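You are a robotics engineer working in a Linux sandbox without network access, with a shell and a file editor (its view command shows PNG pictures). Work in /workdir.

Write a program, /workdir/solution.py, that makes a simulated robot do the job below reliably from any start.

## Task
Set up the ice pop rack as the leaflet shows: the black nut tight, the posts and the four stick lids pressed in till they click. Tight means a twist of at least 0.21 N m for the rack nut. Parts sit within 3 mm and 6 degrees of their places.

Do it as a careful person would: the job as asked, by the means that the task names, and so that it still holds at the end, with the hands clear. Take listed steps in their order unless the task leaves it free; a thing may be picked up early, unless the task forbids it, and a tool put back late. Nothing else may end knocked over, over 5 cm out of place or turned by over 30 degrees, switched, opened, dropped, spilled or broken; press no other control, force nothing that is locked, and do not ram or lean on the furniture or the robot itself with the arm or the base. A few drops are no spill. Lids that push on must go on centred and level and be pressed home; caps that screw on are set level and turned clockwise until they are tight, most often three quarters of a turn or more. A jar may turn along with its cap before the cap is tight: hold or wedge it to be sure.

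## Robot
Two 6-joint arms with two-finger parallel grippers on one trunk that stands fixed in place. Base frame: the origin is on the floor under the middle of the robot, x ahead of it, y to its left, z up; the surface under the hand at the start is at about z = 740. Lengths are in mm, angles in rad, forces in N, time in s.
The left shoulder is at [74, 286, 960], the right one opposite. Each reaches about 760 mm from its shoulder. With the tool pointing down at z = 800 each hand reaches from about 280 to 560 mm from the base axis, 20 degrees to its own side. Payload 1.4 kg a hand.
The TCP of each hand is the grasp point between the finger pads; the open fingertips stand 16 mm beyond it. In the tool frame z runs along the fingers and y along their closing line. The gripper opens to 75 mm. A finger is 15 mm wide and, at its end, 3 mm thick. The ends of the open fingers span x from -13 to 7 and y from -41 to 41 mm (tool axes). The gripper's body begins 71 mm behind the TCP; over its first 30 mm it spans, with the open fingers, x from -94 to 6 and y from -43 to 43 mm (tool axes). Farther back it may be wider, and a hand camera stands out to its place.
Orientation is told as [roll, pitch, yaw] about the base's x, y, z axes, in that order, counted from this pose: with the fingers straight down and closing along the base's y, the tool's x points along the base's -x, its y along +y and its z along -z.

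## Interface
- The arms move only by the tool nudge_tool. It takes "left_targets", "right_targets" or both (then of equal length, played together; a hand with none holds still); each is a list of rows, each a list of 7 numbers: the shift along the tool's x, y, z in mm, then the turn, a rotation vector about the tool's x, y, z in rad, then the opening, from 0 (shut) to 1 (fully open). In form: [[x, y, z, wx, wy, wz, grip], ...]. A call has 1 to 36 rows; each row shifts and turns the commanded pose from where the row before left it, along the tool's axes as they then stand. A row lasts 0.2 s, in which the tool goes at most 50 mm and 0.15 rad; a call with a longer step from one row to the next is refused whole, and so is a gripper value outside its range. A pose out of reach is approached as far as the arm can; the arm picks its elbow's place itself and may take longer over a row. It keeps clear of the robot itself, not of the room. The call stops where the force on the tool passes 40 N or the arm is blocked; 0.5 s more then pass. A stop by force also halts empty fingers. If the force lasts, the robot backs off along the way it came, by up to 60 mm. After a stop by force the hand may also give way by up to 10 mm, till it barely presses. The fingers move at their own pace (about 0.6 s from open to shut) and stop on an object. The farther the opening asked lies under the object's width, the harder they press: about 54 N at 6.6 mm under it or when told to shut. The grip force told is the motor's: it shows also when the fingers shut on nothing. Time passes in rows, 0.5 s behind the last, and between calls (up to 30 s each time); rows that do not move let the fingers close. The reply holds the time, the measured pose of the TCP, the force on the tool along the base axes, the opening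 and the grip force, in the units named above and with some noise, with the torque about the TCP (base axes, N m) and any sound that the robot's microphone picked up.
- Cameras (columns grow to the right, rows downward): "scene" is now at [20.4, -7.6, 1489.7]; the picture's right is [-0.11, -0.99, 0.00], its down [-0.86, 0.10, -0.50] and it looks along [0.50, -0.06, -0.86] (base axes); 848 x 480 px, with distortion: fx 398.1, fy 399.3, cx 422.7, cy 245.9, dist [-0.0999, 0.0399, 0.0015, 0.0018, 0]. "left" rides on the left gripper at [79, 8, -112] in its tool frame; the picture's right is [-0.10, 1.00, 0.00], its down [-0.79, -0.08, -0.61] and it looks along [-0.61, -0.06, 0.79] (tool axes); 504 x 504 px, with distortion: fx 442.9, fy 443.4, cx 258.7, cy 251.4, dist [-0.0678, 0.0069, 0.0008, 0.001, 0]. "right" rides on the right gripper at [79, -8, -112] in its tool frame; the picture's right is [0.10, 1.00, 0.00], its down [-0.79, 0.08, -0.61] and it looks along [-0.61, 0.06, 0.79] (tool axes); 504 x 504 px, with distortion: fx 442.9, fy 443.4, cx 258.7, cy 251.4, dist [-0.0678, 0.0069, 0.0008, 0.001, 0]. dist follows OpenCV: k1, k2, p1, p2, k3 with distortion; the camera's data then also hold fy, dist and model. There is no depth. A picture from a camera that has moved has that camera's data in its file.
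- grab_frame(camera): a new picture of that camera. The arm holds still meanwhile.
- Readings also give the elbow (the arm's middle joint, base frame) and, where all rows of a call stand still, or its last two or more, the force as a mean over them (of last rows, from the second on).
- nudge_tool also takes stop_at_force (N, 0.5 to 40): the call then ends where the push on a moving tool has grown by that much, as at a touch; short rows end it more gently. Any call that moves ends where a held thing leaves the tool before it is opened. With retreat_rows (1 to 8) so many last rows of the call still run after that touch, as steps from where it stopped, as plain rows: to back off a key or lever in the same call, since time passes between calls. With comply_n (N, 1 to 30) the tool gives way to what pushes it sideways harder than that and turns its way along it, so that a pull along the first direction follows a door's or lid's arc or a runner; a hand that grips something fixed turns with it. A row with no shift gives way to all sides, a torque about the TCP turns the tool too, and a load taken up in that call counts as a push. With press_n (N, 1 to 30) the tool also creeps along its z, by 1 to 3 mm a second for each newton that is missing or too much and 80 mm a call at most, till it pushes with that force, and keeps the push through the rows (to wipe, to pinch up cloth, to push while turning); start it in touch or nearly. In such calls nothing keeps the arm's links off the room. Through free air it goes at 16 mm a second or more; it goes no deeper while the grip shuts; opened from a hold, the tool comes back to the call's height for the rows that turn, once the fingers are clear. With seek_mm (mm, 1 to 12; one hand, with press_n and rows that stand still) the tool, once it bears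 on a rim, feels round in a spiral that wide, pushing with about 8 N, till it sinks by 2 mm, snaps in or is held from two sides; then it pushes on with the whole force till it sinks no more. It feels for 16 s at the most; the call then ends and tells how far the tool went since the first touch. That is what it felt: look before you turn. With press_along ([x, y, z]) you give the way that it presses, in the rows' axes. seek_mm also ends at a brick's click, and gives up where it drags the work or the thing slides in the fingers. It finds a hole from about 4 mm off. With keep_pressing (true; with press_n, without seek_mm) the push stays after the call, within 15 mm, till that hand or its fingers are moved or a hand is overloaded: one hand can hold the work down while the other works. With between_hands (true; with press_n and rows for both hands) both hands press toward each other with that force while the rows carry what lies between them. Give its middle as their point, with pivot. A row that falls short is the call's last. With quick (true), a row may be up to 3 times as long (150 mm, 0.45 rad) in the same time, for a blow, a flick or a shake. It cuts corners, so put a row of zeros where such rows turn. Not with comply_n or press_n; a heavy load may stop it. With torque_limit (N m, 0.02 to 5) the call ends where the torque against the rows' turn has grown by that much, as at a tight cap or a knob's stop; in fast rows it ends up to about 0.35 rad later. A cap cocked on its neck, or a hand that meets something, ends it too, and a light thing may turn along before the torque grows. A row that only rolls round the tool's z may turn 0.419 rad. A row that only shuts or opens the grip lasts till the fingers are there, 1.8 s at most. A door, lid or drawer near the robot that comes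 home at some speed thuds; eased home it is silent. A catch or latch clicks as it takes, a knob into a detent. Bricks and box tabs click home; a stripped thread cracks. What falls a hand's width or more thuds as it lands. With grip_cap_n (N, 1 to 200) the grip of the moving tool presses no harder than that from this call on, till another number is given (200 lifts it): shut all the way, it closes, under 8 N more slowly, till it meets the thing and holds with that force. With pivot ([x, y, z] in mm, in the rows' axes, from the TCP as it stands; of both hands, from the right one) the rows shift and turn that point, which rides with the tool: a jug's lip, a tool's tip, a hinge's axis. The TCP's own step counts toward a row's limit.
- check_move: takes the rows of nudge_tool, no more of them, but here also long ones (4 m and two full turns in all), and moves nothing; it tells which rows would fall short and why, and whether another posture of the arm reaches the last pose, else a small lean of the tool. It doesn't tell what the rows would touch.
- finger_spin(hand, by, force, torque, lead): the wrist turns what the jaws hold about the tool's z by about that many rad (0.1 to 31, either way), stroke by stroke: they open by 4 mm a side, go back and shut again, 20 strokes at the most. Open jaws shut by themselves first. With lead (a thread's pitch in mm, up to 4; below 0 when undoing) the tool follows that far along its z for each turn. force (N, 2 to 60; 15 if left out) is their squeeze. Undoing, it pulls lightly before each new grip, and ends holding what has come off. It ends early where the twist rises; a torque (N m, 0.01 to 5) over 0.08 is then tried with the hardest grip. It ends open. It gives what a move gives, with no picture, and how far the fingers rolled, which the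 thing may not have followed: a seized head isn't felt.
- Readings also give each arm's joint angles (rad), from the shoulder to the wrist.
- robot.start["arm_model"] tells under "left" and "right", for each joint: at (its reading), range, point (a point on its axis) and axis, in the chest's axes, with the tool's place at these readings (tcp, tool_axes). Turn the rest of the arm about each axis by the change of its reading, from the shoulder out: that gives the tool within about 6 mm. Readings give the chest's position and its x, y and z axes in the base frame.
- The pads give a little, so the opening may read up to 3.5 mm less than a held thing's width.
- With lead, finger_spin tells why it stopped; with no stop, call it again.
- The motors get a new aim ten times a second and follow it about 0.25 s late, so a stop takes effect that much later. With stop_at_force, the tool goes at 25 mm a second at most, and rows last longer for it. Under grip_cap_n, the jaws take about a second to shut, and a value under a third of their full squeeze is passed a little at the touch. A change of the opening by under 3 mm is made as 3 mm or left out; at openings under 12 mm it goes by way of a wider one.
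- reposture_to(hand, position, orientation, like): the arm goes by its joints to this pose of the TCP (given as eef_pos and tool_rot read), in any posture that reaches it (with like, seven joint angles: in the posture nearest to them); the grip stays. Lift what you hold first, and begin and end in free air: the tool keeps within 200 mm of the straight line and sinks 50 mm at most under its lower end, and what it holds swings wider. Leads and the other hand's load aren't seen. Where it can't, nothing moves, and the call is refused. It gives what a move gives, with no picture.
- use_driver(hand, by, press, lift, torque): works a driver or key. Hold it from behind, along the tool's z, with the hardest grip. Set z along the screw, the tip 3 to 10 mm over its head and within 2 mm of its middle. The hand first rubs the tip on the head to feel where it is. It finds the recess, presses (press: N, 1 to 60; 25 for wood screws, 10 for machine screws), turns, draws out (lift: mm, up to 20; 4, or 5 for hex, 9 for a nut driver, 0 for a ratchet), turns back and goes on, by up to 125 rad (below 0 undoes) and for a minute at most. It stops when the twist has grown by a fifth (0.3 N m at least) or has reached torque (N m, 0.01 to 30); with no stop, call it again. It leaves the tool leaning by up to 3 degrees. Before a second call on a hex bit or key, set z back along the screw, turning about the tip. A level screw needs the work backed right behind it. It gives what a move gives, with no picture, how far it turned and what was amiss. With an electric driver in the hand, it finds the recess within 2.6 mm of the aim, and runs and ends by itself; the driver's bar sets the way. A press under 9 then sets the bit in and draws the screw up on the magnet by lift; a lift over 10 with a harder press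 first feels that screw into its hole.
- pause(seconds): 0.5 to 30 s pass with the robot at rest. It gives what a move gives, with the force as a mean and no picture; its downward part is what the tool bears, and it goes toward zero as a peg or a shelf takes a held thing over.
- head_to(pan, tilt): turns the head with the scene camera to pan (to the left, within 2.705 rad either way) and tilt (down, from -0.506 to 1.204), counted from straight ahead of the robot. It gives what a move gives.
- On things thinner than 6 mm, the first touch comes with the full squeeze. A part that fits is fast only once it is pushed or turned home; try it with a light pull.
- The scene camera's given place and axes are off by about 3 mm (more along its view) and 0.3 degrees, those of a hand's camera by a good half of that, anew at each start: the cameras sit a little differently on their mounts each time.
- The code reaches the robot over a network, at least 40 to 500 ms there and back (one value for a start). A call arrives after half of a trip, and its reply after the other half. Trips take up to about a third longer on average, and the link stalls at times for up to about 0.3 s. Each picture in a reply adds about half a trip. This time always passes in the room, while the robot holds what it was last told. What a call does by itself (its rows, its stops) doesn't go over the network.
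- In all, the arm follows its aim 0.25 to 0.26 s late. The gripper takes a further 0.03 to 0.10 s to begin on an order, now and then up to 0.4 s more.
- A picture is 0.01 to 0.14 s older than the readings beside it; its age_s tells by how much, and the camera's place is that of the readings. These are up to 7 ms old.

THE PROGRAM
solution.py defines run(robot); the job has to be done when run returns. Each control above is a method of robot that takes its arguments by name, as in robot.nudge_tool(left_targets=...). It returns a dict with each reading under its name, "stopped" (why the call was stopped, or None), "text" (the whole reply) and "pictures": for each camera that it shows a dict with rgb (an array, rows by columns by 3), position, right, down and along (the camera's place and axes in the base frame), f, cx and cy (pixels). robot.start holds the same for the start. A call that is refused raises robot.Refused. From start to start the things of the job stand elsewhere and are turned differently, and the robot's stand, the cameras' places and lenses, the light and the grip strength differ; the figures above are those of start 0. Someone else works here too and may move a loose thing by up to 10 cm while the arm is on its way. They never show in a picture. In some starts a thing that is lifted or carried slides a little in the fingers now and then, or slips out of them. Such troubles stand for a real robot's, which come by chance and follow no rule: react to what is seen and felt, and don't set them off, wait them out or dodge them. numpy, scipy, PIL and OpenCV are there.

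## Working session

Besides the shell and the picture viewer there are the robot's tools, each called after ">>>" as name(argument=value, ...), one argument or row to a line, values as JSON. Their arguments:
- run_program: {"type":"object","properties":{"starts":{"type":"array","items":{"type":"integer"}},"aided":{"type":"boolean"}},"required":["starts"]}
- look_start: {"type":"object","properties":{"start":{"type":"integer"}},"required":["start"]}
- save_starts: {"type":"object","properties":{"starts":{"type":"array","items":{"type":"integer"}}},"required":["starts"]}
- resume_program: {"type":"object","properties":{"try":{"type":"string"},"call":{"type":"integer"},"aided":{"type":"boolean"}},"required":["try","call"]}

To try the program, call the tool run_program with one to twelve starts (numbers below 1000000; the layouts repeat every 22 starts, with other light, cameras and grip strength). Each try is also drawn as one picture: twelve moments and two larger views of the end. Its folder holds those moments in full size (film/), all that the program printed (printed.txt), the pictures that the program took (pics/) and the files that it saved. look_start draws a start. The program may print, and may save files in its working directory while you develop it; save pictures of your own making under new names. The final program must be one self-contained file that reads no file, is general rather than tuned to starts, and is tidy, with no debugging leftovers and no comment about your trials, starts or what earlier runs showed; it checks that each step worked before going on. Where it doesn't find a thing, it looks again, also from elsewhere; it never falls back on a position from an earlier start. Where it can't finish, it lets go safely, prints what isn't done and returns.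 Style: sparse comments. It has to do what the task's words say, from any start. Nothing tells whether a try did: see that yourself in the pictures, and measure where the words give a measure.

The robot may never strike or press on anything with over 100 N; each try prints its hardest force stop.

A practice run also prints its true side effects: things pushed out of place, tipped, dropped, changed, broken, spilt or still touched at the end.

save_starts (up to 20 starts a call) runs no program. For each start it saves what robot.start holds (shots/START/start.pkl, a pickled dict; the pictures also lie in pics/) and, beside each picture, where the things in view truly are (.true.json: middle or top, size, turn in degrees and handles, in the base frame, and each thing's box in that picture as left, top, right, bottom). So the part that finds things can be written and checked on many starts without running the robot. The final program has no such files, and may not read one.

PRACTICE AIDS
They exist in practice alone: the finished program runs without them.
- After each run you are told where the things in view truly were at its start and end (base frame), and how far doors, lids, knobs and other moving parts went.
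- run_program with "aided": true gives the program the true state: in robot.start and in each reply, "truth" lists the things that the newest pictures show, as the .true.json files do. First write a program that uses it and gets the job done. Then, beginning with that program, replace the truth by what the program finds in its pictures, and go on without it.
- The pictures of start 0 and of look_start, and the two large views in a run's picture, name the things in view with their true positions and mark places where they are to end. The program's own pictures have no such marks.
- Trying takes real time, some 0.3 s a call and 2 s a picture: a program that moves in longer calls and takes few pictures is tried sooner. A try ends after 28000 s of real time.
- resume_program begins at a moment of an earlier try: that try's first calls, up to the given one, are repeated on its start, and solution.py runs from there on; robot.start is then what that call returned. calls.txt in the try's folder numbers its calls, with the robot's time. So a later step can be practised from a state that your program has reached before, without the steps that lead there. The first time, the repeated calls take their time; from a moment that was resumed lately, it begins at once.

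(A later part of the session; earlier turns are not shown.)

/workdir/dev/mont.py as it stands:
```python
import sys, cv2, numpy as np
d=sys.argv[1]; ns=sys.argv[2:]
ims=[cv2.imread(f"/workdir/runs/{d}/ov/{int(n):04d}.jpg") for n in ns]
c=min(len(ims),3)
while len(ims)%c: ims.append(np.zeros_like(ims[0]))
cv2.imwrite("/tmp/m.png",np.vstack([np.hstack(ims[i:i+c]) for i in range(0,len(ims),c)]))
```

```bash
cd /workdir; cat src/c_arm.py; cat src/d_space.py; cat dev/tail.py; cat dev/ed.py dev/lg.sh dev/rv.py
```

```text
# ---------------------------------------------------------------- arms

OPEN = 75.0
PARKED = np.array([-0.9, -0.1, 1.9, 1.2, np.pi / 2, 0.0])

# How an arm truly differs from its readings: its mount, joint zeros, sag under weight, the camera's
# mount, and a remainder that holds only near the posture of the last picture.
MOUNT, ZEROS, SAG, LENS, LOCAL = slice(0, 6), slice(6, 12), slice(12, 16), slice(16, 22), slice(22, 28)
ERROR_MEAN = np.r_[0, 0, 0, 0, -0.012, 0, np.zeros(6), 0.0007, 0.002, 0.009, 0.016, 0, 0, -1, np.zeros(9)]
ERROR_SPREAD = np.r_[11, 8, 8, rad([0.4, 0.5, 0.4]), rad([0.7, 0.7, 0.7, 3.2, 3.2, 3.2]), 0.0005, 0.002, 0.005, 0.008,
                     1.2, 1.2, 1.2, rad([0.2] * 3), 0.7, 0.7, 0.7, rad([0.16] * 3)]
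JOINT_GIVE = rad([0.13, 0.13, 0.13, 3.5, 3.5, 3.5])  # per N m


def camera_pose(picture):
    u, _, v = np.linalg.svd(np.c_[picture["right"], picture["down"], picture["along"]])
    pose = shift(*picture["position"])
    pose[:3, :3] = u @ v
    return pose


def straight(a, b):
    """Closely spaced poses from a to b."""
    v = untwist(inv(a) @ b)
    return a @ twist(np.linspace(0, 1, int(max(norm(v[:3]) / 2, norm(v[3:]) / 0.006)) + 25)[:, None] * v)


def paced(poses, step):
    """Picks rows from closely spaced poses: at most step mm apart, easing in and out."""
    distance, angle = apart(poses[:-1], poses[1:])
    effort = np.r_[0, np.cumsum(np.maximum(distance, angle * 330))] / step
    if effort[-1] < 0.5:
        return poses[-1:]
    shares = np.cumsum([0.5] + [1] * int(np.ceil(max(effort[-1] - 1.4, 0))) + [0.6, 0.3])
    return poses[np.minimum(np.searchsorted(effort, effort[-1] * shares / shares[-1] - 1e-9), len(poses) - 1)]


def between(a, b, step):
    return np.linspace(a, b, int(np.abs(b - a).max() / step) + 2)


class Arm:
    def __init__(self, robot, name):
        self.robot, self.name, self.side = robot, name, 1 if name == "left" else -1
        self.slot = np.arange(len(ERROR_MEAN)) + (name == "right") * len(ERROR_MEAN)
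        self.heard, self.held_width = "", 0.0
        self.held = self.grasp = self.taken = None
        self.read(robot.start)
        self.command, self.opening = self.pose, OPEN
        self.lead = self.free_lead = np.zeros(6)
        self.lens = robot.start["pictures"][name]
        self.lens_mount, self.lens_offsets = inv(self.pose) @ camera_pose(self.lens), [np.zeros(6)]
        self.error, self.anchor = ERROR_MEAN.copy(), self.q

    def read(self, reply):
        self.pose = shift(*reply[self.name + "_eef_pos"])
        self.pose[:3, :3] = Rotation.from_euler("xyz", reply[self.name + "_tool_rot"]).as_matrix() @ DOWN[:3, :3]
        self.q = solve(self.side, self.pose)
        self.force = np.array(reply[self.name + "_ft_force"], float)
        self.torque = np.array(reply[self.name + "_torque"], float)
        self.width = reply[self.name + "_grip_width"]
        self.stopped = reply.get("stopped") or ""
        self.heard += " ".join(line for line in reply.get("text", "").split("\n") if line.startswith("heard"))

    def picture(self):
        """Takes a picture; its camera's place also tells where the arm has come to rest."""
        picture = self.robot.grab_frame(camera=self.name)["pictures"][self.name]
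        camera = camera_pose(picture)
        self.lens_offsets.append(untwist(inv(self.pose @ self.lens_mount) @ camera))
        self.pose = camera @ inv(self.lens_mount @ twist(np.mean(self.lens_offsets, 0)))
        self.q = solve(self.side, self.pose)
        return picture

    def mount(self):
        return about(shoulder(self.side), twist(self.error[MOUNT]))

    def sag(self, q):
        return np.r_[0, self.error[SAG], 0] * gravity_torques(self.side, q)

    def frames(self, q):
        return self.mount() @ chain(self.side, q + self.error[ZEROS])

    def nearness(self, q):
        return np.exp(-norm(q - self.anchor) / 0.8)

    def local(self, q):
        return self.lens_mount @ twist(self.nearness(q) * self.error[LOCAL]) @ inv(self.lens_mount)

    def tool(self, q=None):
        """The true pose of the tool at the joint readings q."""
        q = self.q if q is None else q
        return self.frames(q + self.sag(q))[6] @ self.local(q)

    def eye(self):
        """The camera's pose in the tool's frame."""
        return self.lens_mount @ twist(self.error[LENS])

    def sensitivity(self, q, point):
        """How each of the errors shifts and turns a point that rides with the camera."""
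        def turning(centres, axes):
            return np.c_[np.cross(axes, point - centres), axes].T

        def floating(pose):
            return np.c_[np.r_[pose[:3, :3], np.zeros((3, 3))], turning(pose[:3, 3], pose[:3, :3].T)]

        joints, camera = turning(*joint_lines(self.side, self.frames(q))), floating(self.tool(q) @ self.eye())
        sagging = (joints * gravity_torques(self.side, q))[:, 1:5]
        return np.c_[floating(shift(*shoulder(self.side))), joints, sagging, camera, camera]

    def rough_joints(self, tools):
        return solve(self.side, inv(self.mount()) @ tools) - self.error[ZEROS]

    def joints(self, tool):
        """The joint readings at which the tool truly has this pose."""
        q = self.rough_joints(tool)
        for _ in range(2):
            q = self.rough_joints(tool @ inv(self.local(q))) - self.sag(q)
        return q

    def balls(self, q, hand):
        """Balls round the forearm and wrist, and those of hand (given in the tool's frame)."""
        frames = self.frames(q)
        parts = [carry(frames[..., k, :, :], np.array([[*at, r]])) for k, at, r in ARM_BALLS]
        camera = (88, 8 * self.side, -122, 17)
        return np.concatenate(parts + [carry(frames[..., 6, :, :], np.vstack([camera, hand]))], -2)

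    def hand(self):
        """Balls round the hand and what it holds."""
        balls = hand_balls(max(self.width, self.opening))
        return np.vstack([balls, carry(self.held.pose, self.held.shape.balls)]) if self.held else balls

    def shut(self):
        return self.width < 0.8

    def holding(self):
        """Whether the jaws still stand as they did on taking the part."""
        return self.held and not self.shut() and abs(self.width - self.held_width) < 5

    def squared(self, pose):
        """A held part's pose, keeping only the slide and the turn that the shut jaws allow."""
        off = untwist(shift(*-PAD) @ pose @ self.grasp @ shift(*PAD))
        return about(PAD, twist(off * [1, 0, 1, 0, 1, 0])) @ inv(self.grasp)

    def clicked(self):
        return "snap" in self.heard

    def play(self, poses, **options):
        """Commands these poses, one to a row. False if the move was stopped."""
        for first in range(0, len(poses), 36):
            goals = np.array(poses[first:first + 36])
            steps = untwist(inv(np.array([self.command, *goals[:-1]])) @ goals)
            rows = [[*step, self.opening / OPEN] for step in steps.tolist()]
            try:
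                self.read(self.robot.nudge_tool(**{self.name + "_targets": rows}, **options))
            except self.robot.Refused as refusal:
                raise Setback(f"a move was refused: {refusal}") from None
            self.command = self.pose if self.stopped else goals[-1]
            if self.stopped:
                return False
        return True

    def travel(self, route):
        legs = [chain(self.side, between(a, b, 0.004))[:, 6] for a, b in zip([self.q, *route], route)]
        fading = np.linspace(1, 0, len(legs[0]))[:, None] * untwist(inv(legs[0][0]) @ self.command)
        legs[0] = legs[0] @ twist(fading)
        arrived = self.play([pose for leg in legs for pose in paced(leg, 42)])
        self.settle()
        self.free_lead = self.lead
        return arrived

    def settle(self):
        """Notes how far the command has to lead the tool in free air."""
        self.lead = solve(self.side, self.command) - self.q

    def command_for(self, tool):
        return chain(self.side, self.joints(tool) + self.lead)[6]

    def follow(self, tools, **options):
        return self.play([self.command_for(tool) for tool in tools], **options)

    def slide(self, tool, step=20, **options):
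        """Leads the command straight to a true pose, whatever holds the tool back."""
        return self.play(paced(straight(self.command, self.command_for(tool)), step), **options)

    def near(self, tool, step, within):
        """Goes straight to a true pose and corrects until it is about that close; False if something is in the way."""
        for _ in range(4):
            distance, angle = apart(self.tool(), tool)
            if distance + 90 * angle < within:
                break
            self.settle()
            if not self.slide(tool, step) or apart(self.command, chain(self.side, self.q + self.free_lead)[6])[0] > 7:
                self.lead = self.free_lead
                self.relax()
                return False
        self.settle()
        return True

    def reach(self, tool, step, within):
        if not self.near(tool, step, within):
            raise Setback(f"the {self.name} arm is held back")

    def relax(self):
        """Takes back the push of a tool that is in touch."""
        self.play(paced(straight(self.command, chain(self.side, self.q + self.lead)[6]), 8))

    def caught(self):
        """Whether the held part resists a gentle wiggle."""
        middle, ends = shift(z=1) @ self.command, []
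        for side in (6, -6, 0):
            self.play(paced(straight(self.command, middle @ shift(y=side)), 4))
            ends.append(self.tool())
        return apart(*ends[:2])[0] < 5.5

    def grip(self, opening, force=200):
        self.opening = float(np.clip(opening, 0, OPEN))
        self.play([self.command], grip_cap_n=force)

    def yielding(self, q, force):
        """How far the joints give when the tool pushes with this force."""
        frames = chain(self.side, q)
        points, axes = joint_lines(self.side, frames)
        return JOINT_GIVE * (np.cross(frames[..., 6:, :3, 3] - points, force) * axes).sum(-1) / 1000


# ---------------------------------------------------------------- free space

CELL = 2.5
CORNER = np.array([-120.0, -880.0])
GRID = (440, 704)
CELLS = np.stack(np.meshgrid(*[np.arange(n) * CELL + c for n, c in zip(GRID, CORNER)], indexing="ij"), -1)
GROWTH = [cv2.getStructuringElement(shape, (3, 3)) for shape in (cv2.MORPH_RECT, cv2.MORPH_CROSS)]


def cell_of(points):
    index = ((points[..., :2] - CORNER) / CELL + 0.5).astype(np.int32)
    return np.clip(index[..., 0], 0, GRID[0] - 1), np.clip(index[..., 1], 0, GRID[1] - 1)


def robot_heights():
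    x, y = CELLS[..., X], CELLS[..., Y]
    heights = np.full(GRID, TABLE, np.float32)
    heights[(x < 164) & (np.abs(y) < 460)] = 858
    heights[np.hypot(x - 60, np.abs(y) - 300) < 55] = 1010
    heights[np.hypot(x + 30, y) < 70] = 1600
    return heights


def blind_heights():
    """What to keep clear of before anything has been seen."""
    return np.maximum(robot_heights(), np.float32(np.where(CELLS[..., X] > 600, 1030, 880 * (CELLS[..., X] > 170))))


def stamp(heights, shape, pose):
    """Raises the height map to the top of a shape."""
    pieces = apply(pose, shape.slices.reshape(-1, 3)).reshape(shape.slices.shape)
    layer = np.zeros(GRID, np.float32)
    for piece in pieces[np.argsort(pieces[..., Z].max(1))]:
        hull = cv2.convexHull(np.int32((piece[:, 1::-1] - CORNER[::-1]) / CELL * 16))
        cv2.fillConvexPoly(layer, hull, float(piece[:, Z].max()), shift=4)
    return np.maximum(heights, layer)


class Space:
    """A height map of the obstacles, grown sideways in steps of one cell."""

    def __init__(self, heights):
        levels = [np.int16(np.round(heights * 10))]
        for k in range(26):
            levels.append(cv2.dilate(levels[-1], GROWTH[k % 2]))
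        self.levels = np.array(levels)

    def gap(self, balls, margin):
        """The least height of the balls over whatever lies within margin of them."""
        level = np.minimum((balls[..., 3] + margin) / CELL + 0.3, len(self.levels) - 1).astype(np.int32)
        return (balls[..., Z] - balls[..., 3] - self.levels[(level, *cell_of(balls))] / 10).min(-1)

    def in_sight(self, points, eyes):
        rise = np.array([12.0, 25, 40, 60, 80, 105, 130])[:, None]
        rays = (eyes - points)[..., None, :]
        steps = points[..., None, :] + rays * rise / np.maximum(rays[..., Z:], 150)
        return (steps[..., Z] * 10 > self.levels[0][cell_of(steps)]).all(-1)

    def route(self, arm, goal, hand, rng):
        """Postures that lead the arm to goal, clear of the obstacles; None if there are none."""
        ends = np.array([arm.q, goal])
        nodes = list(ends)
        for q in ends:
            tool = arm.frames(q)[6]
            inward = unit((shoulder(arm.side) - tool[:3, 3]) * [1, 1, 0])
            high = np.array([q[0], 0.1, 1.45, 0.9, np.pi / 2, q[5]])
            nodes += [q + share * (high - q) for share in (0.25, 0.5, 1)]
            nodes += [arm.rough_joints(shift(*inward * pull + [0, 0, up]) @ tool)
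                      for up, pull in ((35, 0), (80, 0), (80, 50), (140, 30))]
        for margin, extra in ((14, 0), (14, 14), (7, 14)):
            nodes += [ends[rng.integers(2)] + rng.normal(0, 0.3, 6) for _ in range(extra)]
            usable = nodes[:2] + [q for q in nodes[2:] if slack(q) > 0.05 and self.gap(arm.balls(q, hand), margin) > margin]
            route = self.cheapest(arm, usable, hand, margin)
            if route:
                return route
        return None

    def cheapest(self, arm, nodes, hand, margin):
        ends = arm.balls(np.array(nodes[:2]), hand)
        tight = np.minimum(self.gap(ends[:, :, None], 0), 0) - 0.5

        def free(a, b):
            balls = arm.balls(between(a, b, 0.025), hand)
            moved_by = norm(balls[:, None, :, :3] - ends[..., :3], axis=-1)
            needed = np.minimum((0.25 * moved_by - 2).min(1), margin)
            least = (0.25 * moved_by - 2 + tight).min(1)
            return (self.gap(balls[:, :, None], np.maximum(needed, 0)[..., None]) > np.minimum(least, margin)).all()

        def cost(a, b):
            return norm((nodes[a] - nodes[b]) * [1.5, 1.2, 1, 0.8, 0.8, 0.6]) + 0.15

        queue, settled = [(0.0, 0.0, (0,))], set()
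        while queue:
            _, spent, path = heapq.heappop(queue)
            at = path[-1]
            if at in settled or (len(path) > 1 and not free(nodes[path[-2]], nodes[at])):
                continue
            if at == 1:
                return [nodes[k] for k in path[1:]]
            settled.add(at)
            for k in set(range(len(nodes))) - settled:
                total = spent + cost(at, k)
                heapq.heappush(queue, (total + (cost(k, 1) if k != 1 else 0), total, path + (k,)))
        return None




# ================= development only =================
import os, pickle, time, traceback
np.set_printoptions(suppress=True, linewidth=200, precision=1)
_S = dict(calls=0, t=0.0, looks=0, depth=0)
_F = open("log.txt", "w", buffering=1)
def L(*a): print("%3d %5.1f" % (_S["calls"], _S["t"]), "  " * _S["depth"], *a, file=_F)
def _name(a):
    if isinstance(a, Thing): return "%s%s l%.0f" % (a.kind, a.middle(), np.degrees(lean(a.place())))
    if isinstance(a, Arm): return a.name
    if isinstance(a, Plan): return "%s %s w%.0f pitch%.0f skew%d cost%.1f" % (_name(a.thing), a.arm.name, a.width, np.degrees(np.arccos(-a.grasp[2, 2])), a.skew, a.cost)
    if isinstance(a, Berth): return "%s%s l%.0f" % (a.host.kind if a.host else "table", a.pose[:3, 3], np.degrees(lean(a.pose)))
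    if isinstance(a, np.ndarray): return str(a.shape)
    return str(a)[:40]
def _wrap(cls, name):
    f = getattr(cls, name)
    def g(self, *a, **k):
        L("%s.%s" % (cls.__name__[0], name), *map(_name, a)); _S["depth"] += 1
        try: return f(self, *a, **k)
        except Setback as e:
            if not hasattr(e, "told"): e.told = 1; L("!! SETBACK", e)
            raise
        finally: _S["depth"] -= 1
    setattr(cls, name, g)
for _n in "survey scan pick put lower press set_down let_go screw tighten install make_room check".split(): _wrap(Job, _n)
_wrap(World, "lose")
class _Robot:
    def __init__(s, r): s.r, s.start, s.Refused = r, r.start, r.Refused
    def __getattr__(s, n):
        def call(**k):
            _S["calls"] += 1; r = getattr(s.r, n)(**k); _S["t"] = r.get("time", _S["t"]); _S["reply"] = r
            if "truth" in r: _S["truth"] = r["truth"]
            return r
        return call
_play = Arm.play
def play(self, poses, **o):
    self.heard, old = "", self.heard; ok = _play(self, poses, **o)
    t = self.tool(); d = untwist(self.command @ inv(self.pose))[3:]
    L("-", self.name[0], len(poses), "at", t[:3, 3], "lag", self.command[:3, 3] - self.pose[:3, 3], np.degrees(d), "F", self.force, "Tz %.2f w %.1f" % (self.torque[2], self.width),
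      *(["held", self.held.place()[:3, 3]] if self.held else []), *(["%s=%s" % (k[:6], v) for k, v in o.items()]), self.heard, self.stopped[:150])
    self.heard = old + self.heard
    return ok
Arm.play = play
_look, _regain = World.look, World.regain
def regain(self, view, thing, old):
    p = thing.middle(); r = _regain(self, view, thing, old)
    if r: L("  regained", thing.kind, thing.middle() - p, "was %.2f" % old.score)
    else: _S["bad"].append("%s %.2f/%.2f" % (thing.kind, old.score, old.share))
    return r
def look(self, arm):
    t0 = time.process_time(); _S["bad"] = []; before = {t: inv(arm.tool()) @ t.place() for t in self.things}
    os.makedirs("lk", exist_ok=True)
    pickle.dump(dict(arms=[{k: getattr(a, k) for k in _ARM + ["grasp", "taken"] if k != "lens"} for a in self.arms], cov=np.float32(self.covariance), seated=self.seated, lost=self.lost,
                     things=[(t.kind, t.pose, t.slot, t.holder and t.holder.name) for t in self.things]), open("lk/look_%04d.pkl" % (_S["calls"] + 1), "wb"))
    v = _look(self, arm); _S["looks"] += 1; im = np.array(_S["reply"]["pictures"][arm.name]["rgb"])[:400].copy()
    for t in self.things:
        if t.holder in (None, arm):
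            o, _ = v.outline(t.shape, t.place(), self.in_front(v, t.shape, t.place(), t), 150)
            for p in v.pixels(apply(t.place(), o.points)): cv2.circle(im, tuple(np.int32(p * 8)), 5, (255, 0, 0) if t in v.used else (0, 0, 255), -1, cv2.LINE_AA, 3)
    os.makedirs("ov", exist_ok=True); cv2.putText(im, str(_S["calls"]), (5, 392), 0, 0.8, (255, 255, 0), 2)
    cv2.imwrite("ov/%04d.jpg" % _S["calls"], im[..., ::-1], [cv2.IMWRITE_JPEG_QUALITY, 88])
    L("look %.1fs" % (time.process_time() - t0), *["%s %.2f d%.1f;" % (t.kind, s, norm(apply(before[t], t.shape.middle) - apply(inv(arm.tool()), t.middle()))) for t, s in v.used.items()], *(["BAD", *_S["bad"]] if _S["bad"] else []))
    return v
World.look, World.regain = look, regain
_track, _identify = World.track, World.identify
def track(self, view, thing):
    old = thing.pose
    try: _track(self, view, thing)
    finally:
        d = untwist(shift(*-PAD) @ thing.pose @ inv(old) @ shift(*PAD))
        if norm(d[:3]) > 2.5 or norm(d[3:]) > 0.05: L("  tracked", d[:3], np.degrees(d[3:]))
def identify(self, kind, *a):
    r = _identify(self, kind, *a)
    if r and self.scenery.min() < 741 and _S["calls"] > 30: L("  identified", _name(self.things[-1]), self.things[-1].pose[:3, 2] * 100)
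    return r
World.track, World.identify = track, identify
_ARM = "error anchor command lead free_lead opening lens lens_mount lens_offsets held_width".split()
def _save(job):
    w = job.world
    pickle.dump(dict(arms=[{k: getattr(a, k) for k in _ARM} for a in w.arms], cov=w.covariance, scenery=np.float16(w.scenery - 740), seated=w.seated, lost=w.lost,
                     things=[(t.kind, t.pose, t.slot) for t in w.things]), open("state_%04d.pkl" % _S["calls"], "wb"))
    L("STATE", [(k, x) for k, x in w.seated][-1:], "cpu %.0f" % time.process_time())
def _load(robot, path):
    st = pickle.load(open(path, "rb")); robot.start = {**robot.start, "pictures": {n: a["lens"] for n, a in zip(("left", "right"), st["arms"])}}
    job = Job(robot); w = job.world
    for a, d in zip(w.arms, st["arms"]): a.__dict__.update(d)
    w.covariance, w.scenery, w.seated, w.lost = st["cov"], np.float32(st["scenery"]) + 740, st["seated"], st["lost"]
    w.things = [Thing(k, p, s) for k, p, s in st["things"]]; w.rack.shape = rack_shape(w.seated)
    return job
_install, _survey = Job.install, Job.survey
def install(self, kind):
    _install(self, kind); _save(self)
def survey(self):
    _survey(self)
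    for t in self.world.things: L("found", _name(t))
    _save(self)
Job.install, Job.survey = install, survey
_run = run
def run(robot):
    robot = _Robot(robot)
    try:
        if RESUME:
            _S["calls"] = int(RESUME[-8:-4]); job = _load(robot, RESUME)
            try: resumed(job)
            except Setback as e: print("Not done", e)
            job.persist(job.park)
        else: _run(robot)
    except Exception:
        L(traceback.format_exc()); print(traceback.format_exc()[-200:])
    L("END cpu %.0f looks %d rss %d" % (time.process_time(), _S["looks"], __import__("resource").getrusage(0).ru_maxrss / 1024))
def resumed(job):
    job.persist(job.make_room) if not job.world.seated else 0
    for kind in SEATS:
        for _ in job.world.open_seats(kind): job.persist(job.install, kind)
RESUME = None
B, C, D, E, F, G, H = ["/workdir/src/%s.py" % n for n in "b_shapes c_arm d_space e_view f_world g_plan h_job".split()]
A = "/workdir/src/a_geometry.py"
def sub(path, old, new):
    s = open(path).read(); assert s.count(old) == 1, (path, old, s.count(old))
    open(path, "w").write(s.replace(old, new))
def cut(path, start, end, new):
    s = open(path).read(); assert s.count(start) == 1, (start, s.count(start)); a = s.index(start); b = s.index(end, a) if end else len(s)
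    open(path, "w").write(s[:a] + new + s[b:])
# sh dev/lg.sh RUN FROM TO [lag] : compact log
awk -v a=$2 -v b=$3 '$1>=a && $1<=b' /workdir/runs/$1/log.txt | sed -E 's/  +/ /g; s/\[ /[/g; s/; the commanded pose.*//; s/stopped in row ([0-9]+) \([a-z]+ hand\):/STOP\1/; s/grip_c=200//; s/stop_a=10/s/' | if [ -z "$4" ]; then sed -E 's/lag \[[^]]*\] \[[^]]*\] //'; else cat; fi | cut -c1-${W:-170}
"rebuild views of a run: job = load(run, state); v = view(job, run, call)"
from h import *
import json, re, os, pickle
def picmap(run):
    calls=[int(l.split()[0]) for l in open(f'/workdir/runs/{run}/calls.txt') if 'grab_frame' in l]
    files=sorted(f for f in glob.glob(f'/workdir/runs/{run}/pics/*.png') if '/000_' not in f)
    assert len(calls)==len(files),(len(calls),len(files))
    return dict(zip(calls,files))
def picture(f):
    p=json.load(open(f[:-3]+'json')); p['rgb']=cv2.imread(f)[...,::-1].copy(); return p
def width(run,call,name):
    w=75.
    for l in open(f'/workdir/runs/{run}/log.txt'):
        m=re.match(r'\s*(\d+) +\S+ +- (.) .* w ([\d.]+)',l)
        if m and int(m[1])<call and m[2]==name[0]: w=float(m[3])
    return w
def load(run,call,pre='state'):
    st=pickle.load(open(f'/workdir/runs/{run}/{pre}_{call:04d}.pkl','rb'))
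    start={'pictures':{n:picture(f'/workdir/runs/{run}/pics/000_{n}.png') for n in ('left','right')}}
    for n in ('left','right'): start.update({n+'_eef_pos':[300,0,950],n+'_tool_rot':[0,0,0],n+'_ft_force':[0,0,0],n+'_torque':[0,0,0],n+'_grip_width':75})
    job=Job(Fake(start)); w=job.world
    for a,d in zip(w.arms,st['arms']): a.__dict__.update(d)
    w.covariance,w.seated,w.lost=np.float64(st['cov']),st['seated'],st['lost']
    if 'scenery' in st: w.scenery=np.float32(st['scenery'])+740
    w.things=[Thing(*t[:3]) for t in st['things']]
    for t,rec in zip(w.things,st['things']):
        if len(rec)>3 and rec[3]: t.holder=w.arms[rec[3]=='right']; t.holder.held=t
    if w.things: w.rack.shape=rack_shape(w.seated)
    return job
def view(job,run,call):
    f=picmap(run)[call]; p=picture(f); arm=job.world.arms['right' in f]
    arm.pose=camera_pose(p)@inv(arm.lens_mount@twist(np.mean(arm.lens_offsets,0))); arm.q=solve(arm.side,arm.pose); arm.width=width(run,call,arm.name)
    v=View(arm,p); v.rgb=p['rgb']; v.call=call; job.world.attend(v); return v
def show(items,path='/tmp/m.png',cols=3):
    ims=[]
    for v,poses in items:
        im=v.rgb[:400].copy()
        for k,(shape,pose) in enumerate(poses): draw(v,im,shape,pose,col=[(255,0,0),(0,0,255),(0,200,0),(255,255,0)][k%4])
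        cv2.putText(im,str(v.call),(5,392),0,.8,(255,255,0),2); ims.append(im)
    sheet(ims,min(cols,len(ims)),path)
def at(run,call):
    "the world just before the look at this call, and its view"
    job=load(run,call,'lk/look'); return job.world,view(job,run,call)
def crop(v,poses,box,k=3):
    x0,y0,x1,y1=box; im=cv2.resize(v.rgb,None,fx=k,fy=k,interpolation=cv2.INTER_CUBIC)
    for n,(shape,pose) in enumerate(poses): draw(v,im,shape,pose,col=[(255,0,0),(0,0,255),(255,255,0)][n%3],k=k)
    return im[y0*k:y1*k,x0*k:x1*k]
```

```bash
cd /workdir; grep -E "SETBACK|END" runs/017_start17/log.txt | head -30; grep -E "SETBACK|END" runs/017_start12/log.txt | head; sed -n 45,72p src/e_view.py; cat dev/par.sh; cat dev/r8.py
```

```text
255 498.6      !! SETBACK the flat mold lies otherwise than expected
261 514.1      !! SETBACK the flat mold lies otherwise than expected
267 534.6      !! SETBACK the flat mold lies otherwise than expected
295 602.8      !! SETBACK the flat mold lies otherwise than expected
301 612.8      !! SETBACK the flat mold lies otherwise than expected
307 631.6      !! SETBACK the flat mold lies otherwise than expected
313 647.4      !! SETBACK the flat mold lies otherwise than expected
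341 719.6      !! SETBACK the flat mold lies otherwise than expected
347 738.4      !! SETBACK the flat mold lies otherwise than expected
353 763.2      !! SETBACK the flat mold lies otherwise than expected
359 781.4      !! SETBACK the flat mold lies otherwise than expected
388 851.2      !! SETBACK the flat mold lies otherwise than expected
389 857.9  END cpu 148 looks 102 rss 264
411 784.2        !! SETBACK the flat mold does not go in
463 860.9        !! SETBACK the flat mold does not go in
465 869.3    !! SETBACK the right arm was stopped: stopped in row 27 (right hand): the held thing left the tool; the commanded pose is now the measured one
593 1155.4    !! SETBACK a flat mold was not found
593 1155.4    !! SETBACK a flat mold was not found
593 1155.4    !! SETBACK a flat mold was not found
641 1265.4    !! SETBACK a flat mold was not found
641 1265.4    !! SETBACK a flat mold was not found
641 1265.4    !! SETBACK a flat mold was not found
641 1265.4    !! SETBACK a flat mold was not found
        cv2.fillConvexPoly(mask, cv2.convexHull(hull), 1, shift=3)
    return mask > 0


def clear_pixels(arm, width, border):
    """Where the gripper does not block its own camera."""
    fingers = np.array([[(x, s * (width / 2 + y), z) for z, back, t in FINGER for x in (8, back) for y in (0, t)]
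                        for s in BOTH])
    clear = ~fill(arm.lens["rgb"].shape[:2], project(arm.lens, apply(inv(arm.eye()), fingers)))
    clear[RAIL_ROW:] = False
    return grow(clear, -border)


def nudged(shape, pose, v):
    """The pose shifted and turned by v about the shape's middle, along the axes that it is given in."""
    return about(apply(pose, shape.middle), twist(v)) @ pose


def offset(shape, a, b):
    """The nudge that leads from a to b."""
    return np.r_[apply(b, shape.middle) - apply(a, shape.middle), untwist(b @ inv(a))[3:]]


class View:
    """A picture of a hand camera: its colours, its edges, and the fitting of shapes to them."""

    def __init__(self, arm, picture):
        self.arm, self.q = arm, arm.q
export OMP_NUM_THREADS=1 OPENBLAS_NUM_THREADS=1
python $1 0 1 2 3 4 5 6 7 8 9 > o0.txt 2>&1 & python $1 10 11 12 13 14 15 16 17 18 19 > o1.txt 2>&1; wait; cat o0.txt o1.txt
"track() on the recorded first looks, starting from the nominal grasp"
from rv import *
D=pickle.load(open('held0.pkl','rb'))+pickle.load(open('held1.pkl','rb')); items=[]
args=sys.argv[2:] if ':' in sys.argv[-1] else ['%s:%d'%(d['run'],d['call']) for d in D if d['kind']==sys.argv[-1]]
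SHAPES['nut'].roughness=float(sys.argv[1])
for a in args:
    run,call=a.split(':'); d=[d for d in D if d['run'].endswith(run) and d['call']==int(call)][0]
    job=load(d['run'],d['state']); v=view(job,d['run'],d['call']); W=job.world; arm=v.arm; tool=arm.tool(); kind=d['kind']
    g=grasps(kind); seen=inv(tool)@v.camera@d['seen']; ps=np.degrees(np.arccos(-g.poses[:,0,2,2]))
    forms=g.poses[(np.abs(g.widths-d['w'])<.6)&(np.abs(ps-d['pitch'])<1)].reshape(-1,4,4); dd,aa=apart(inv(forms),seen); grasp=forms[(dd+50*aa).argmin()]
    for t in W.all(kind): W.forget(t)
    t=W.add(kind,tool@inv(grasp),GRIPPED); W.attach(arm,t,grasp); t0=time.process_time()
    W.track(v,t); off=untwist(shift(*-PAD)@t.pose@grasp@shift(*PAD)); print(a,kind,'%.2f'%v.used.get(t,0),off[:3],np.degrees(off[3:]),'%.1fs'%(time.process_time()-t0))
    items.append((v,[(t.shape,t.place())]))
show(items[:12],cols=4)
```

```bash
cd /workdir; for s in 12 13 14 15 16 17 18 19; do echo == $s; grep -n "tracked" runs/017_start$s/log.txt | awk '{$1="";print}' | sed -E 's/ +/ /g' | cut -c1-90 | head -40; done | head -150
```

```text
== 12
 226.5 tracked [1.2 0.2 1. ] [ 4. -0.2 -0.7]
 553.9 tracked [-0.4 0.1 3.7] [-0.9 4.5 0.6]
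 702.2 tracked [-3.5 1.2 3.7] [ -1.8 -15.5 -1.4]
== 13
 36 87.0 tracked [ 2.5 -0.6 1.1] [0. 0.9 0.1]
 800.8 tracked [13.2 -0.2 6.4] [ -0.7 -14.4 0.3]
 883.5 tracked [-2.1 0.4 7.2] [ 0.9 15. 0.1]
 965.0 tracked [-1.2 -0.3 2.8] [ 0.4 15.2 0.6]
== 14
 52 116.3 tracked [-0.5 0. -1.3] [ 0.4 -3. 0.1]
 555.1 tracked [-0.4 0.3 1.1] [ 0.2 3.1 -0.2]
 560.8 tracked [ 0.3 0.1 -1.8] [ 0.7 -2.8 0.3]
== 15
 43 103.5 tracked [ 0.5 -0.1 -0.6] [1.2 3.4 0.5]
 285.4 tracked [ 0.7 -0.5 0.7] [ -3.3 -12.8 0. ]
 327.8 tracked [-0.6 -0.1 3. ] [-0.3 4.6 0.1]
 797.0 tracked [-0.6 0.7 2.4] [0.1 1.1 0. ]
 1137.0 tracked [ 0.1 -0. -0.7] [-0.4 4. 0.5]
== 16
 58 132.0 tracked [ 0.9 0. -2.5] [ 0.5 -0.9 -0.9]
 205.3 tracked [ 0.5 -0.3 0.4] [-1.7 -3.2 -0. ]
 680.2 tracked [-1.4 -0.2 3. ] [ 0.3 0. -0.4]
== 17
== 18
 577.2 tracked [ 0. -0.5 7. ] [-1.3 6.4 -1.1]
 976.8 tracked [ 0.9 -0. -0.7] [-0.1 -3.7 -0.1]
 981.7 tracked [-0.6 0. 0.5] [ 0.1 5. -0.2]
== 19
 703.2 tracked [-1.8 -0.2 2. ] [ 0.1 -0.3 -0. ]
 898.4 tracked [-1.6 -0. 4.2] [ 0.1 -0.1 0.2]
```

```bash
cd /workdir; W=150 sh dev/lg.sh 017_start13 390 530 | grep -v "^[0-9]* [0-9.]* - " | cut -c1-170; python dev/mont.py 017_start13 408 411 414 450 463 466 516 519 2>&1 | tail -1
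```

```text
390 773.1 look 0.5s flat mold 0.92 d0.2;
395 780.9 J.pick flat mold[340. 329.1 752. ] l85 right w47 pitch40 skew0 cost0.2
398 789.2 look 0.3s flat mold 0.68 d9.8;
398 789.2 !! SETBACK the flat mold lies otherwise than expected
398 789.2 J.install flat mold
398 789.2 J.pick flat mold[338.7 327.2 743.2] l75 right w47 pitch20 skew0 cost0.1
400 791.1 look 0.3s flat mold 0.64 d1.5;
408 800.8 tracked [13.2 -0.2 6.4] [-0.7 -14.4 0.3]
408 800.8 look 0.8s flat mold 0.74 d5.5;
408 800.8 J.put flat mold[334.5 324.8 774.6] l88 right w47 pitch20 skew0 cost0.1
409 808.1 J.lower right base[374.4 -253.3 765.1] l0
410 808.1 look 0.7s base 0.82 d1.7; flat mold 0.79 d0.4; flat lid 0.87 d2.2; flat lid 0.84 d1.7; round lid 0.84 d1.5;
417 815.4 look 0.7s base 0.78 d1.5; flat mold 0.80 d0.1; flat lid 0.87 d1.3; flat lid 0.90 d1.3; round lid 0.86 d1.3;
438 839.7 look 0.7s base 0.78 d1.3; flat mold 0.79 d0.0; flat lid 0.86 d1.4; flat lid 0.89 d1.2; round lid 0.84 d1.3;
459 873.0 !! SETBACK the flat mold does not go in
461 875.2 look 0.8s base 0.74 d1.3; flat mold 0.79 d0.6; flat lid 0.90 d1.5; round lid 0.83 d1.3;
461 875.2 J.put flat mold[377.1 -249.5 967.2] l2 right w47 pitch20 skew0 cost0.1
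462 883.5 J.lower right base[374. -253. 765.2] l0
463 883.5 tracked [-2.1 0.4 7.2] [0.9 15. 0.1]
463 883.5 look 1.1s base 0.71 d1.5; lid board 0.84 d1.9; flat mold 0.83 d11.5; flat lid 0.85 d1.4; flat lid 0.85 d1.8;
466 888.2 look 0.8s base 0.77 d1.2; flat mold 0.80 d0.1; flat lid 0.84 d1.0; round lid 0.87 d1.0;
474 900.7 J.check right flat mold[374. -252.9 801.2] l0 103.0
475 900.7 look 0.3s base 0.77 d1.3; flat mold 0.83 d1.3; flat lid 0.85 d1.1; round lid 0.90 d1.0;
475 900.7 STATE [('flat mold', 103.0)] cpu 102
475 900.7 J.install round lid
475 900.7 J.pick round lid[423.4 -502.6 804.1] l0 right w14 pitch10 skew0 cost0.0
477 909.8 look 0.2s lid board 0.91 d0.5; round lid 0.82 d0.6;
485 919.6 look 0.5s lid board 0.87 d1.0; round lid 0.85 d0.7;
485 919.6 J.put round lid[424.2 -503.2 868.5] l1 right w14 pitch10 skew0 cost0.0
486 923.2 J.lower right base[374.5 -95.3 840.1] l0
487 923.2 look 0.8s base 0.70 d1.3; round lid 0.84 d0.2;
491 929.2 look 0.6s base 0.67 d0.7; round lid 0.86 d0.2;
496 934.9 J.press right
504 943.8 STATE [('round lid', -54.0)] cpu 108
504 943.8 J.install round lid
504 943.8 J.pick round lid[267.1 -165.3 763.7] l111 right w14 pitch70 skew0 cost7.5
506 948.8 look 0.4s base 0.51 d1.5; mold board 0.65 d2.3; round lid 0.74 d1.8;
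514 958.1 look 1.0s base 0.69 d1.1;
514 958.1 J.put round lid[265.8 -165.6 788.2] l111 right w14 pitch70 skew0 cost7.5
515 965.0 J.lower right base[374.3 -204. 840.1] l0
516 965.0 tracked [-1.2 -0.3 2.8] [0.4 15.2 0.6]
516 965.0 look 0.6s lid board 0.75 d0.6; flat lid 0.81 d0.7; round lid 0.90 d10.9;
519 969.1 look 0.9s base 0.69 d1.7; lid board 0.76 d2.0; flat lid 0.86 d2.2; flat lid 0.87 d1.9; round lid 0.83 d0.2;
524 976.2 look 0.9s base 0.74 d1.2; lid board 0.67 d1.0; flat lid 0.85 d1.1; round lid 0.86 d0.2;
530 984.1 J.pick round lid[374.9 -204.4 838.3] l0 right w14 pitch10 skew0 cost0.0
ValueError: all the input arrays must have same number of dimensions, but the array at index 0 has 3 dimension(s) and the array at index 1 has 1 dimension(s)
```

```bash
cd /workdir; python dev/mont.py 017_start13 400 408 410 438 461 463 514 516 2>&1 | tail -1; W=190 sh dev/lg.sh 017_start13 400 418
```

```text
400 791.1 look 0.3s flat mold 0.64 d1.5;
401 792.4 - r 1 at [288.4 240.6 803.4] F [0.1 0.2 -0.3] Tz -0.02 w 61.8  
402 793.6 - r 3 at [292.8 247.6 812.8] F [-0.9 -1.4 -0.4] Tz -0.01 w 61.8 
403 794.5 - r 1 at [292.2 246.3 809.4] F [0.4 1.2 0.2] Tz -0.01 w 61.8 
404 796.2 - r 6 at [308.4 273.5 786.5] F [-1. -2.3 1.1] Tz -0.04 w 61.8 
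405 798.0 - r 6 at [315.4 288.5 775.1] F [-1.6 -2.6 0.7] Tz -0.04 w 61.8 s 
406 799.5 - r 1 at [315.3 289.5 775.2] F [-1.1 -1.4 0.8] Tz -0.01 w 45.3  
407 800.8 - r 4 at [314. 287.4 795.6] F [0.5 1.4 -0.7] Tz -0.05 w 45.3 held [355.4 362.8 767.7] 
408 800.8 tracked [13.2 -0.2 6.4] [-0.7 -14.4 0.3]
408 800.8 look 0.8s flat mold 0.74 d5.5;
408 800.8 J.put flat mold[334.5 324.8 774.6] l88 right w47 pitch20 skew0 cost0.1
409 808.1 - r 29 at [377.7 -276.3 935.3] F [-0.4 2. -1. ] Tz -0.02 w 45.3 held [376.9 -257.3 848. ] 
409 808.1 J.lower right base[374.4 -253.3 765.1] l0
410 808.1 look 0.7s base 0.82 d1.7; flat mold 0.79 d0.4; flat lid 0.87 d2.2; flat lid 0.84 d1.7; round lid 0.84 d1.5;
411 810.3 - r 4 at [373.2 -272.1 922.2] F [0.8 0.8 0.6] Tz 0.01 w 45.3 held [372.8 -252.4 835.1] 
412 811.1 - r 1 at [374.7 -273.5 923.8] F [1.5 -0.4 -0.4] Tz 0.00 w 45.3 held [374.3 -252.6 836.9] 
413 811.8 - r 1 at [374.8 -272.6 923.9] F [0.3 0.5 -1. ] Tz 0.00 w 45.3 held [374. -252.3 837. ] 
414 812.6 - r 1 at [374.6 -273.2 923.6] F [-0.3 -0.1 0.7] Tz -0.05 w 45.3 held [374. -253. 836.6] 
415 814.2 - r 5 at [375.7 -270.9 919.6] F [1.1 -4.7 6.9] Tz -0.01 w 45.3 held [375.7 -248.4 833.1] s 
416 815.4 - r 3 at [376.4 -270.8 920.6] F [-0.9 0.2 0.4] Tz 0.00 w 45.3 held [376.6 -247.9 834.2] 
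417 815.4 look 0.7s base 0.78 d1.5; flat mold 0.80 d0.1; flat lid 0.87 d1.3; flat lid 0.90 d1.3; round lid 0.86 d1.3;
418 817.5 - r 4 at [372.1 -273.9 921.6] F [-1. 1.3 0.5] Tz 0.01 w 45.3 held [372.5 -253.8 834.6] 
```

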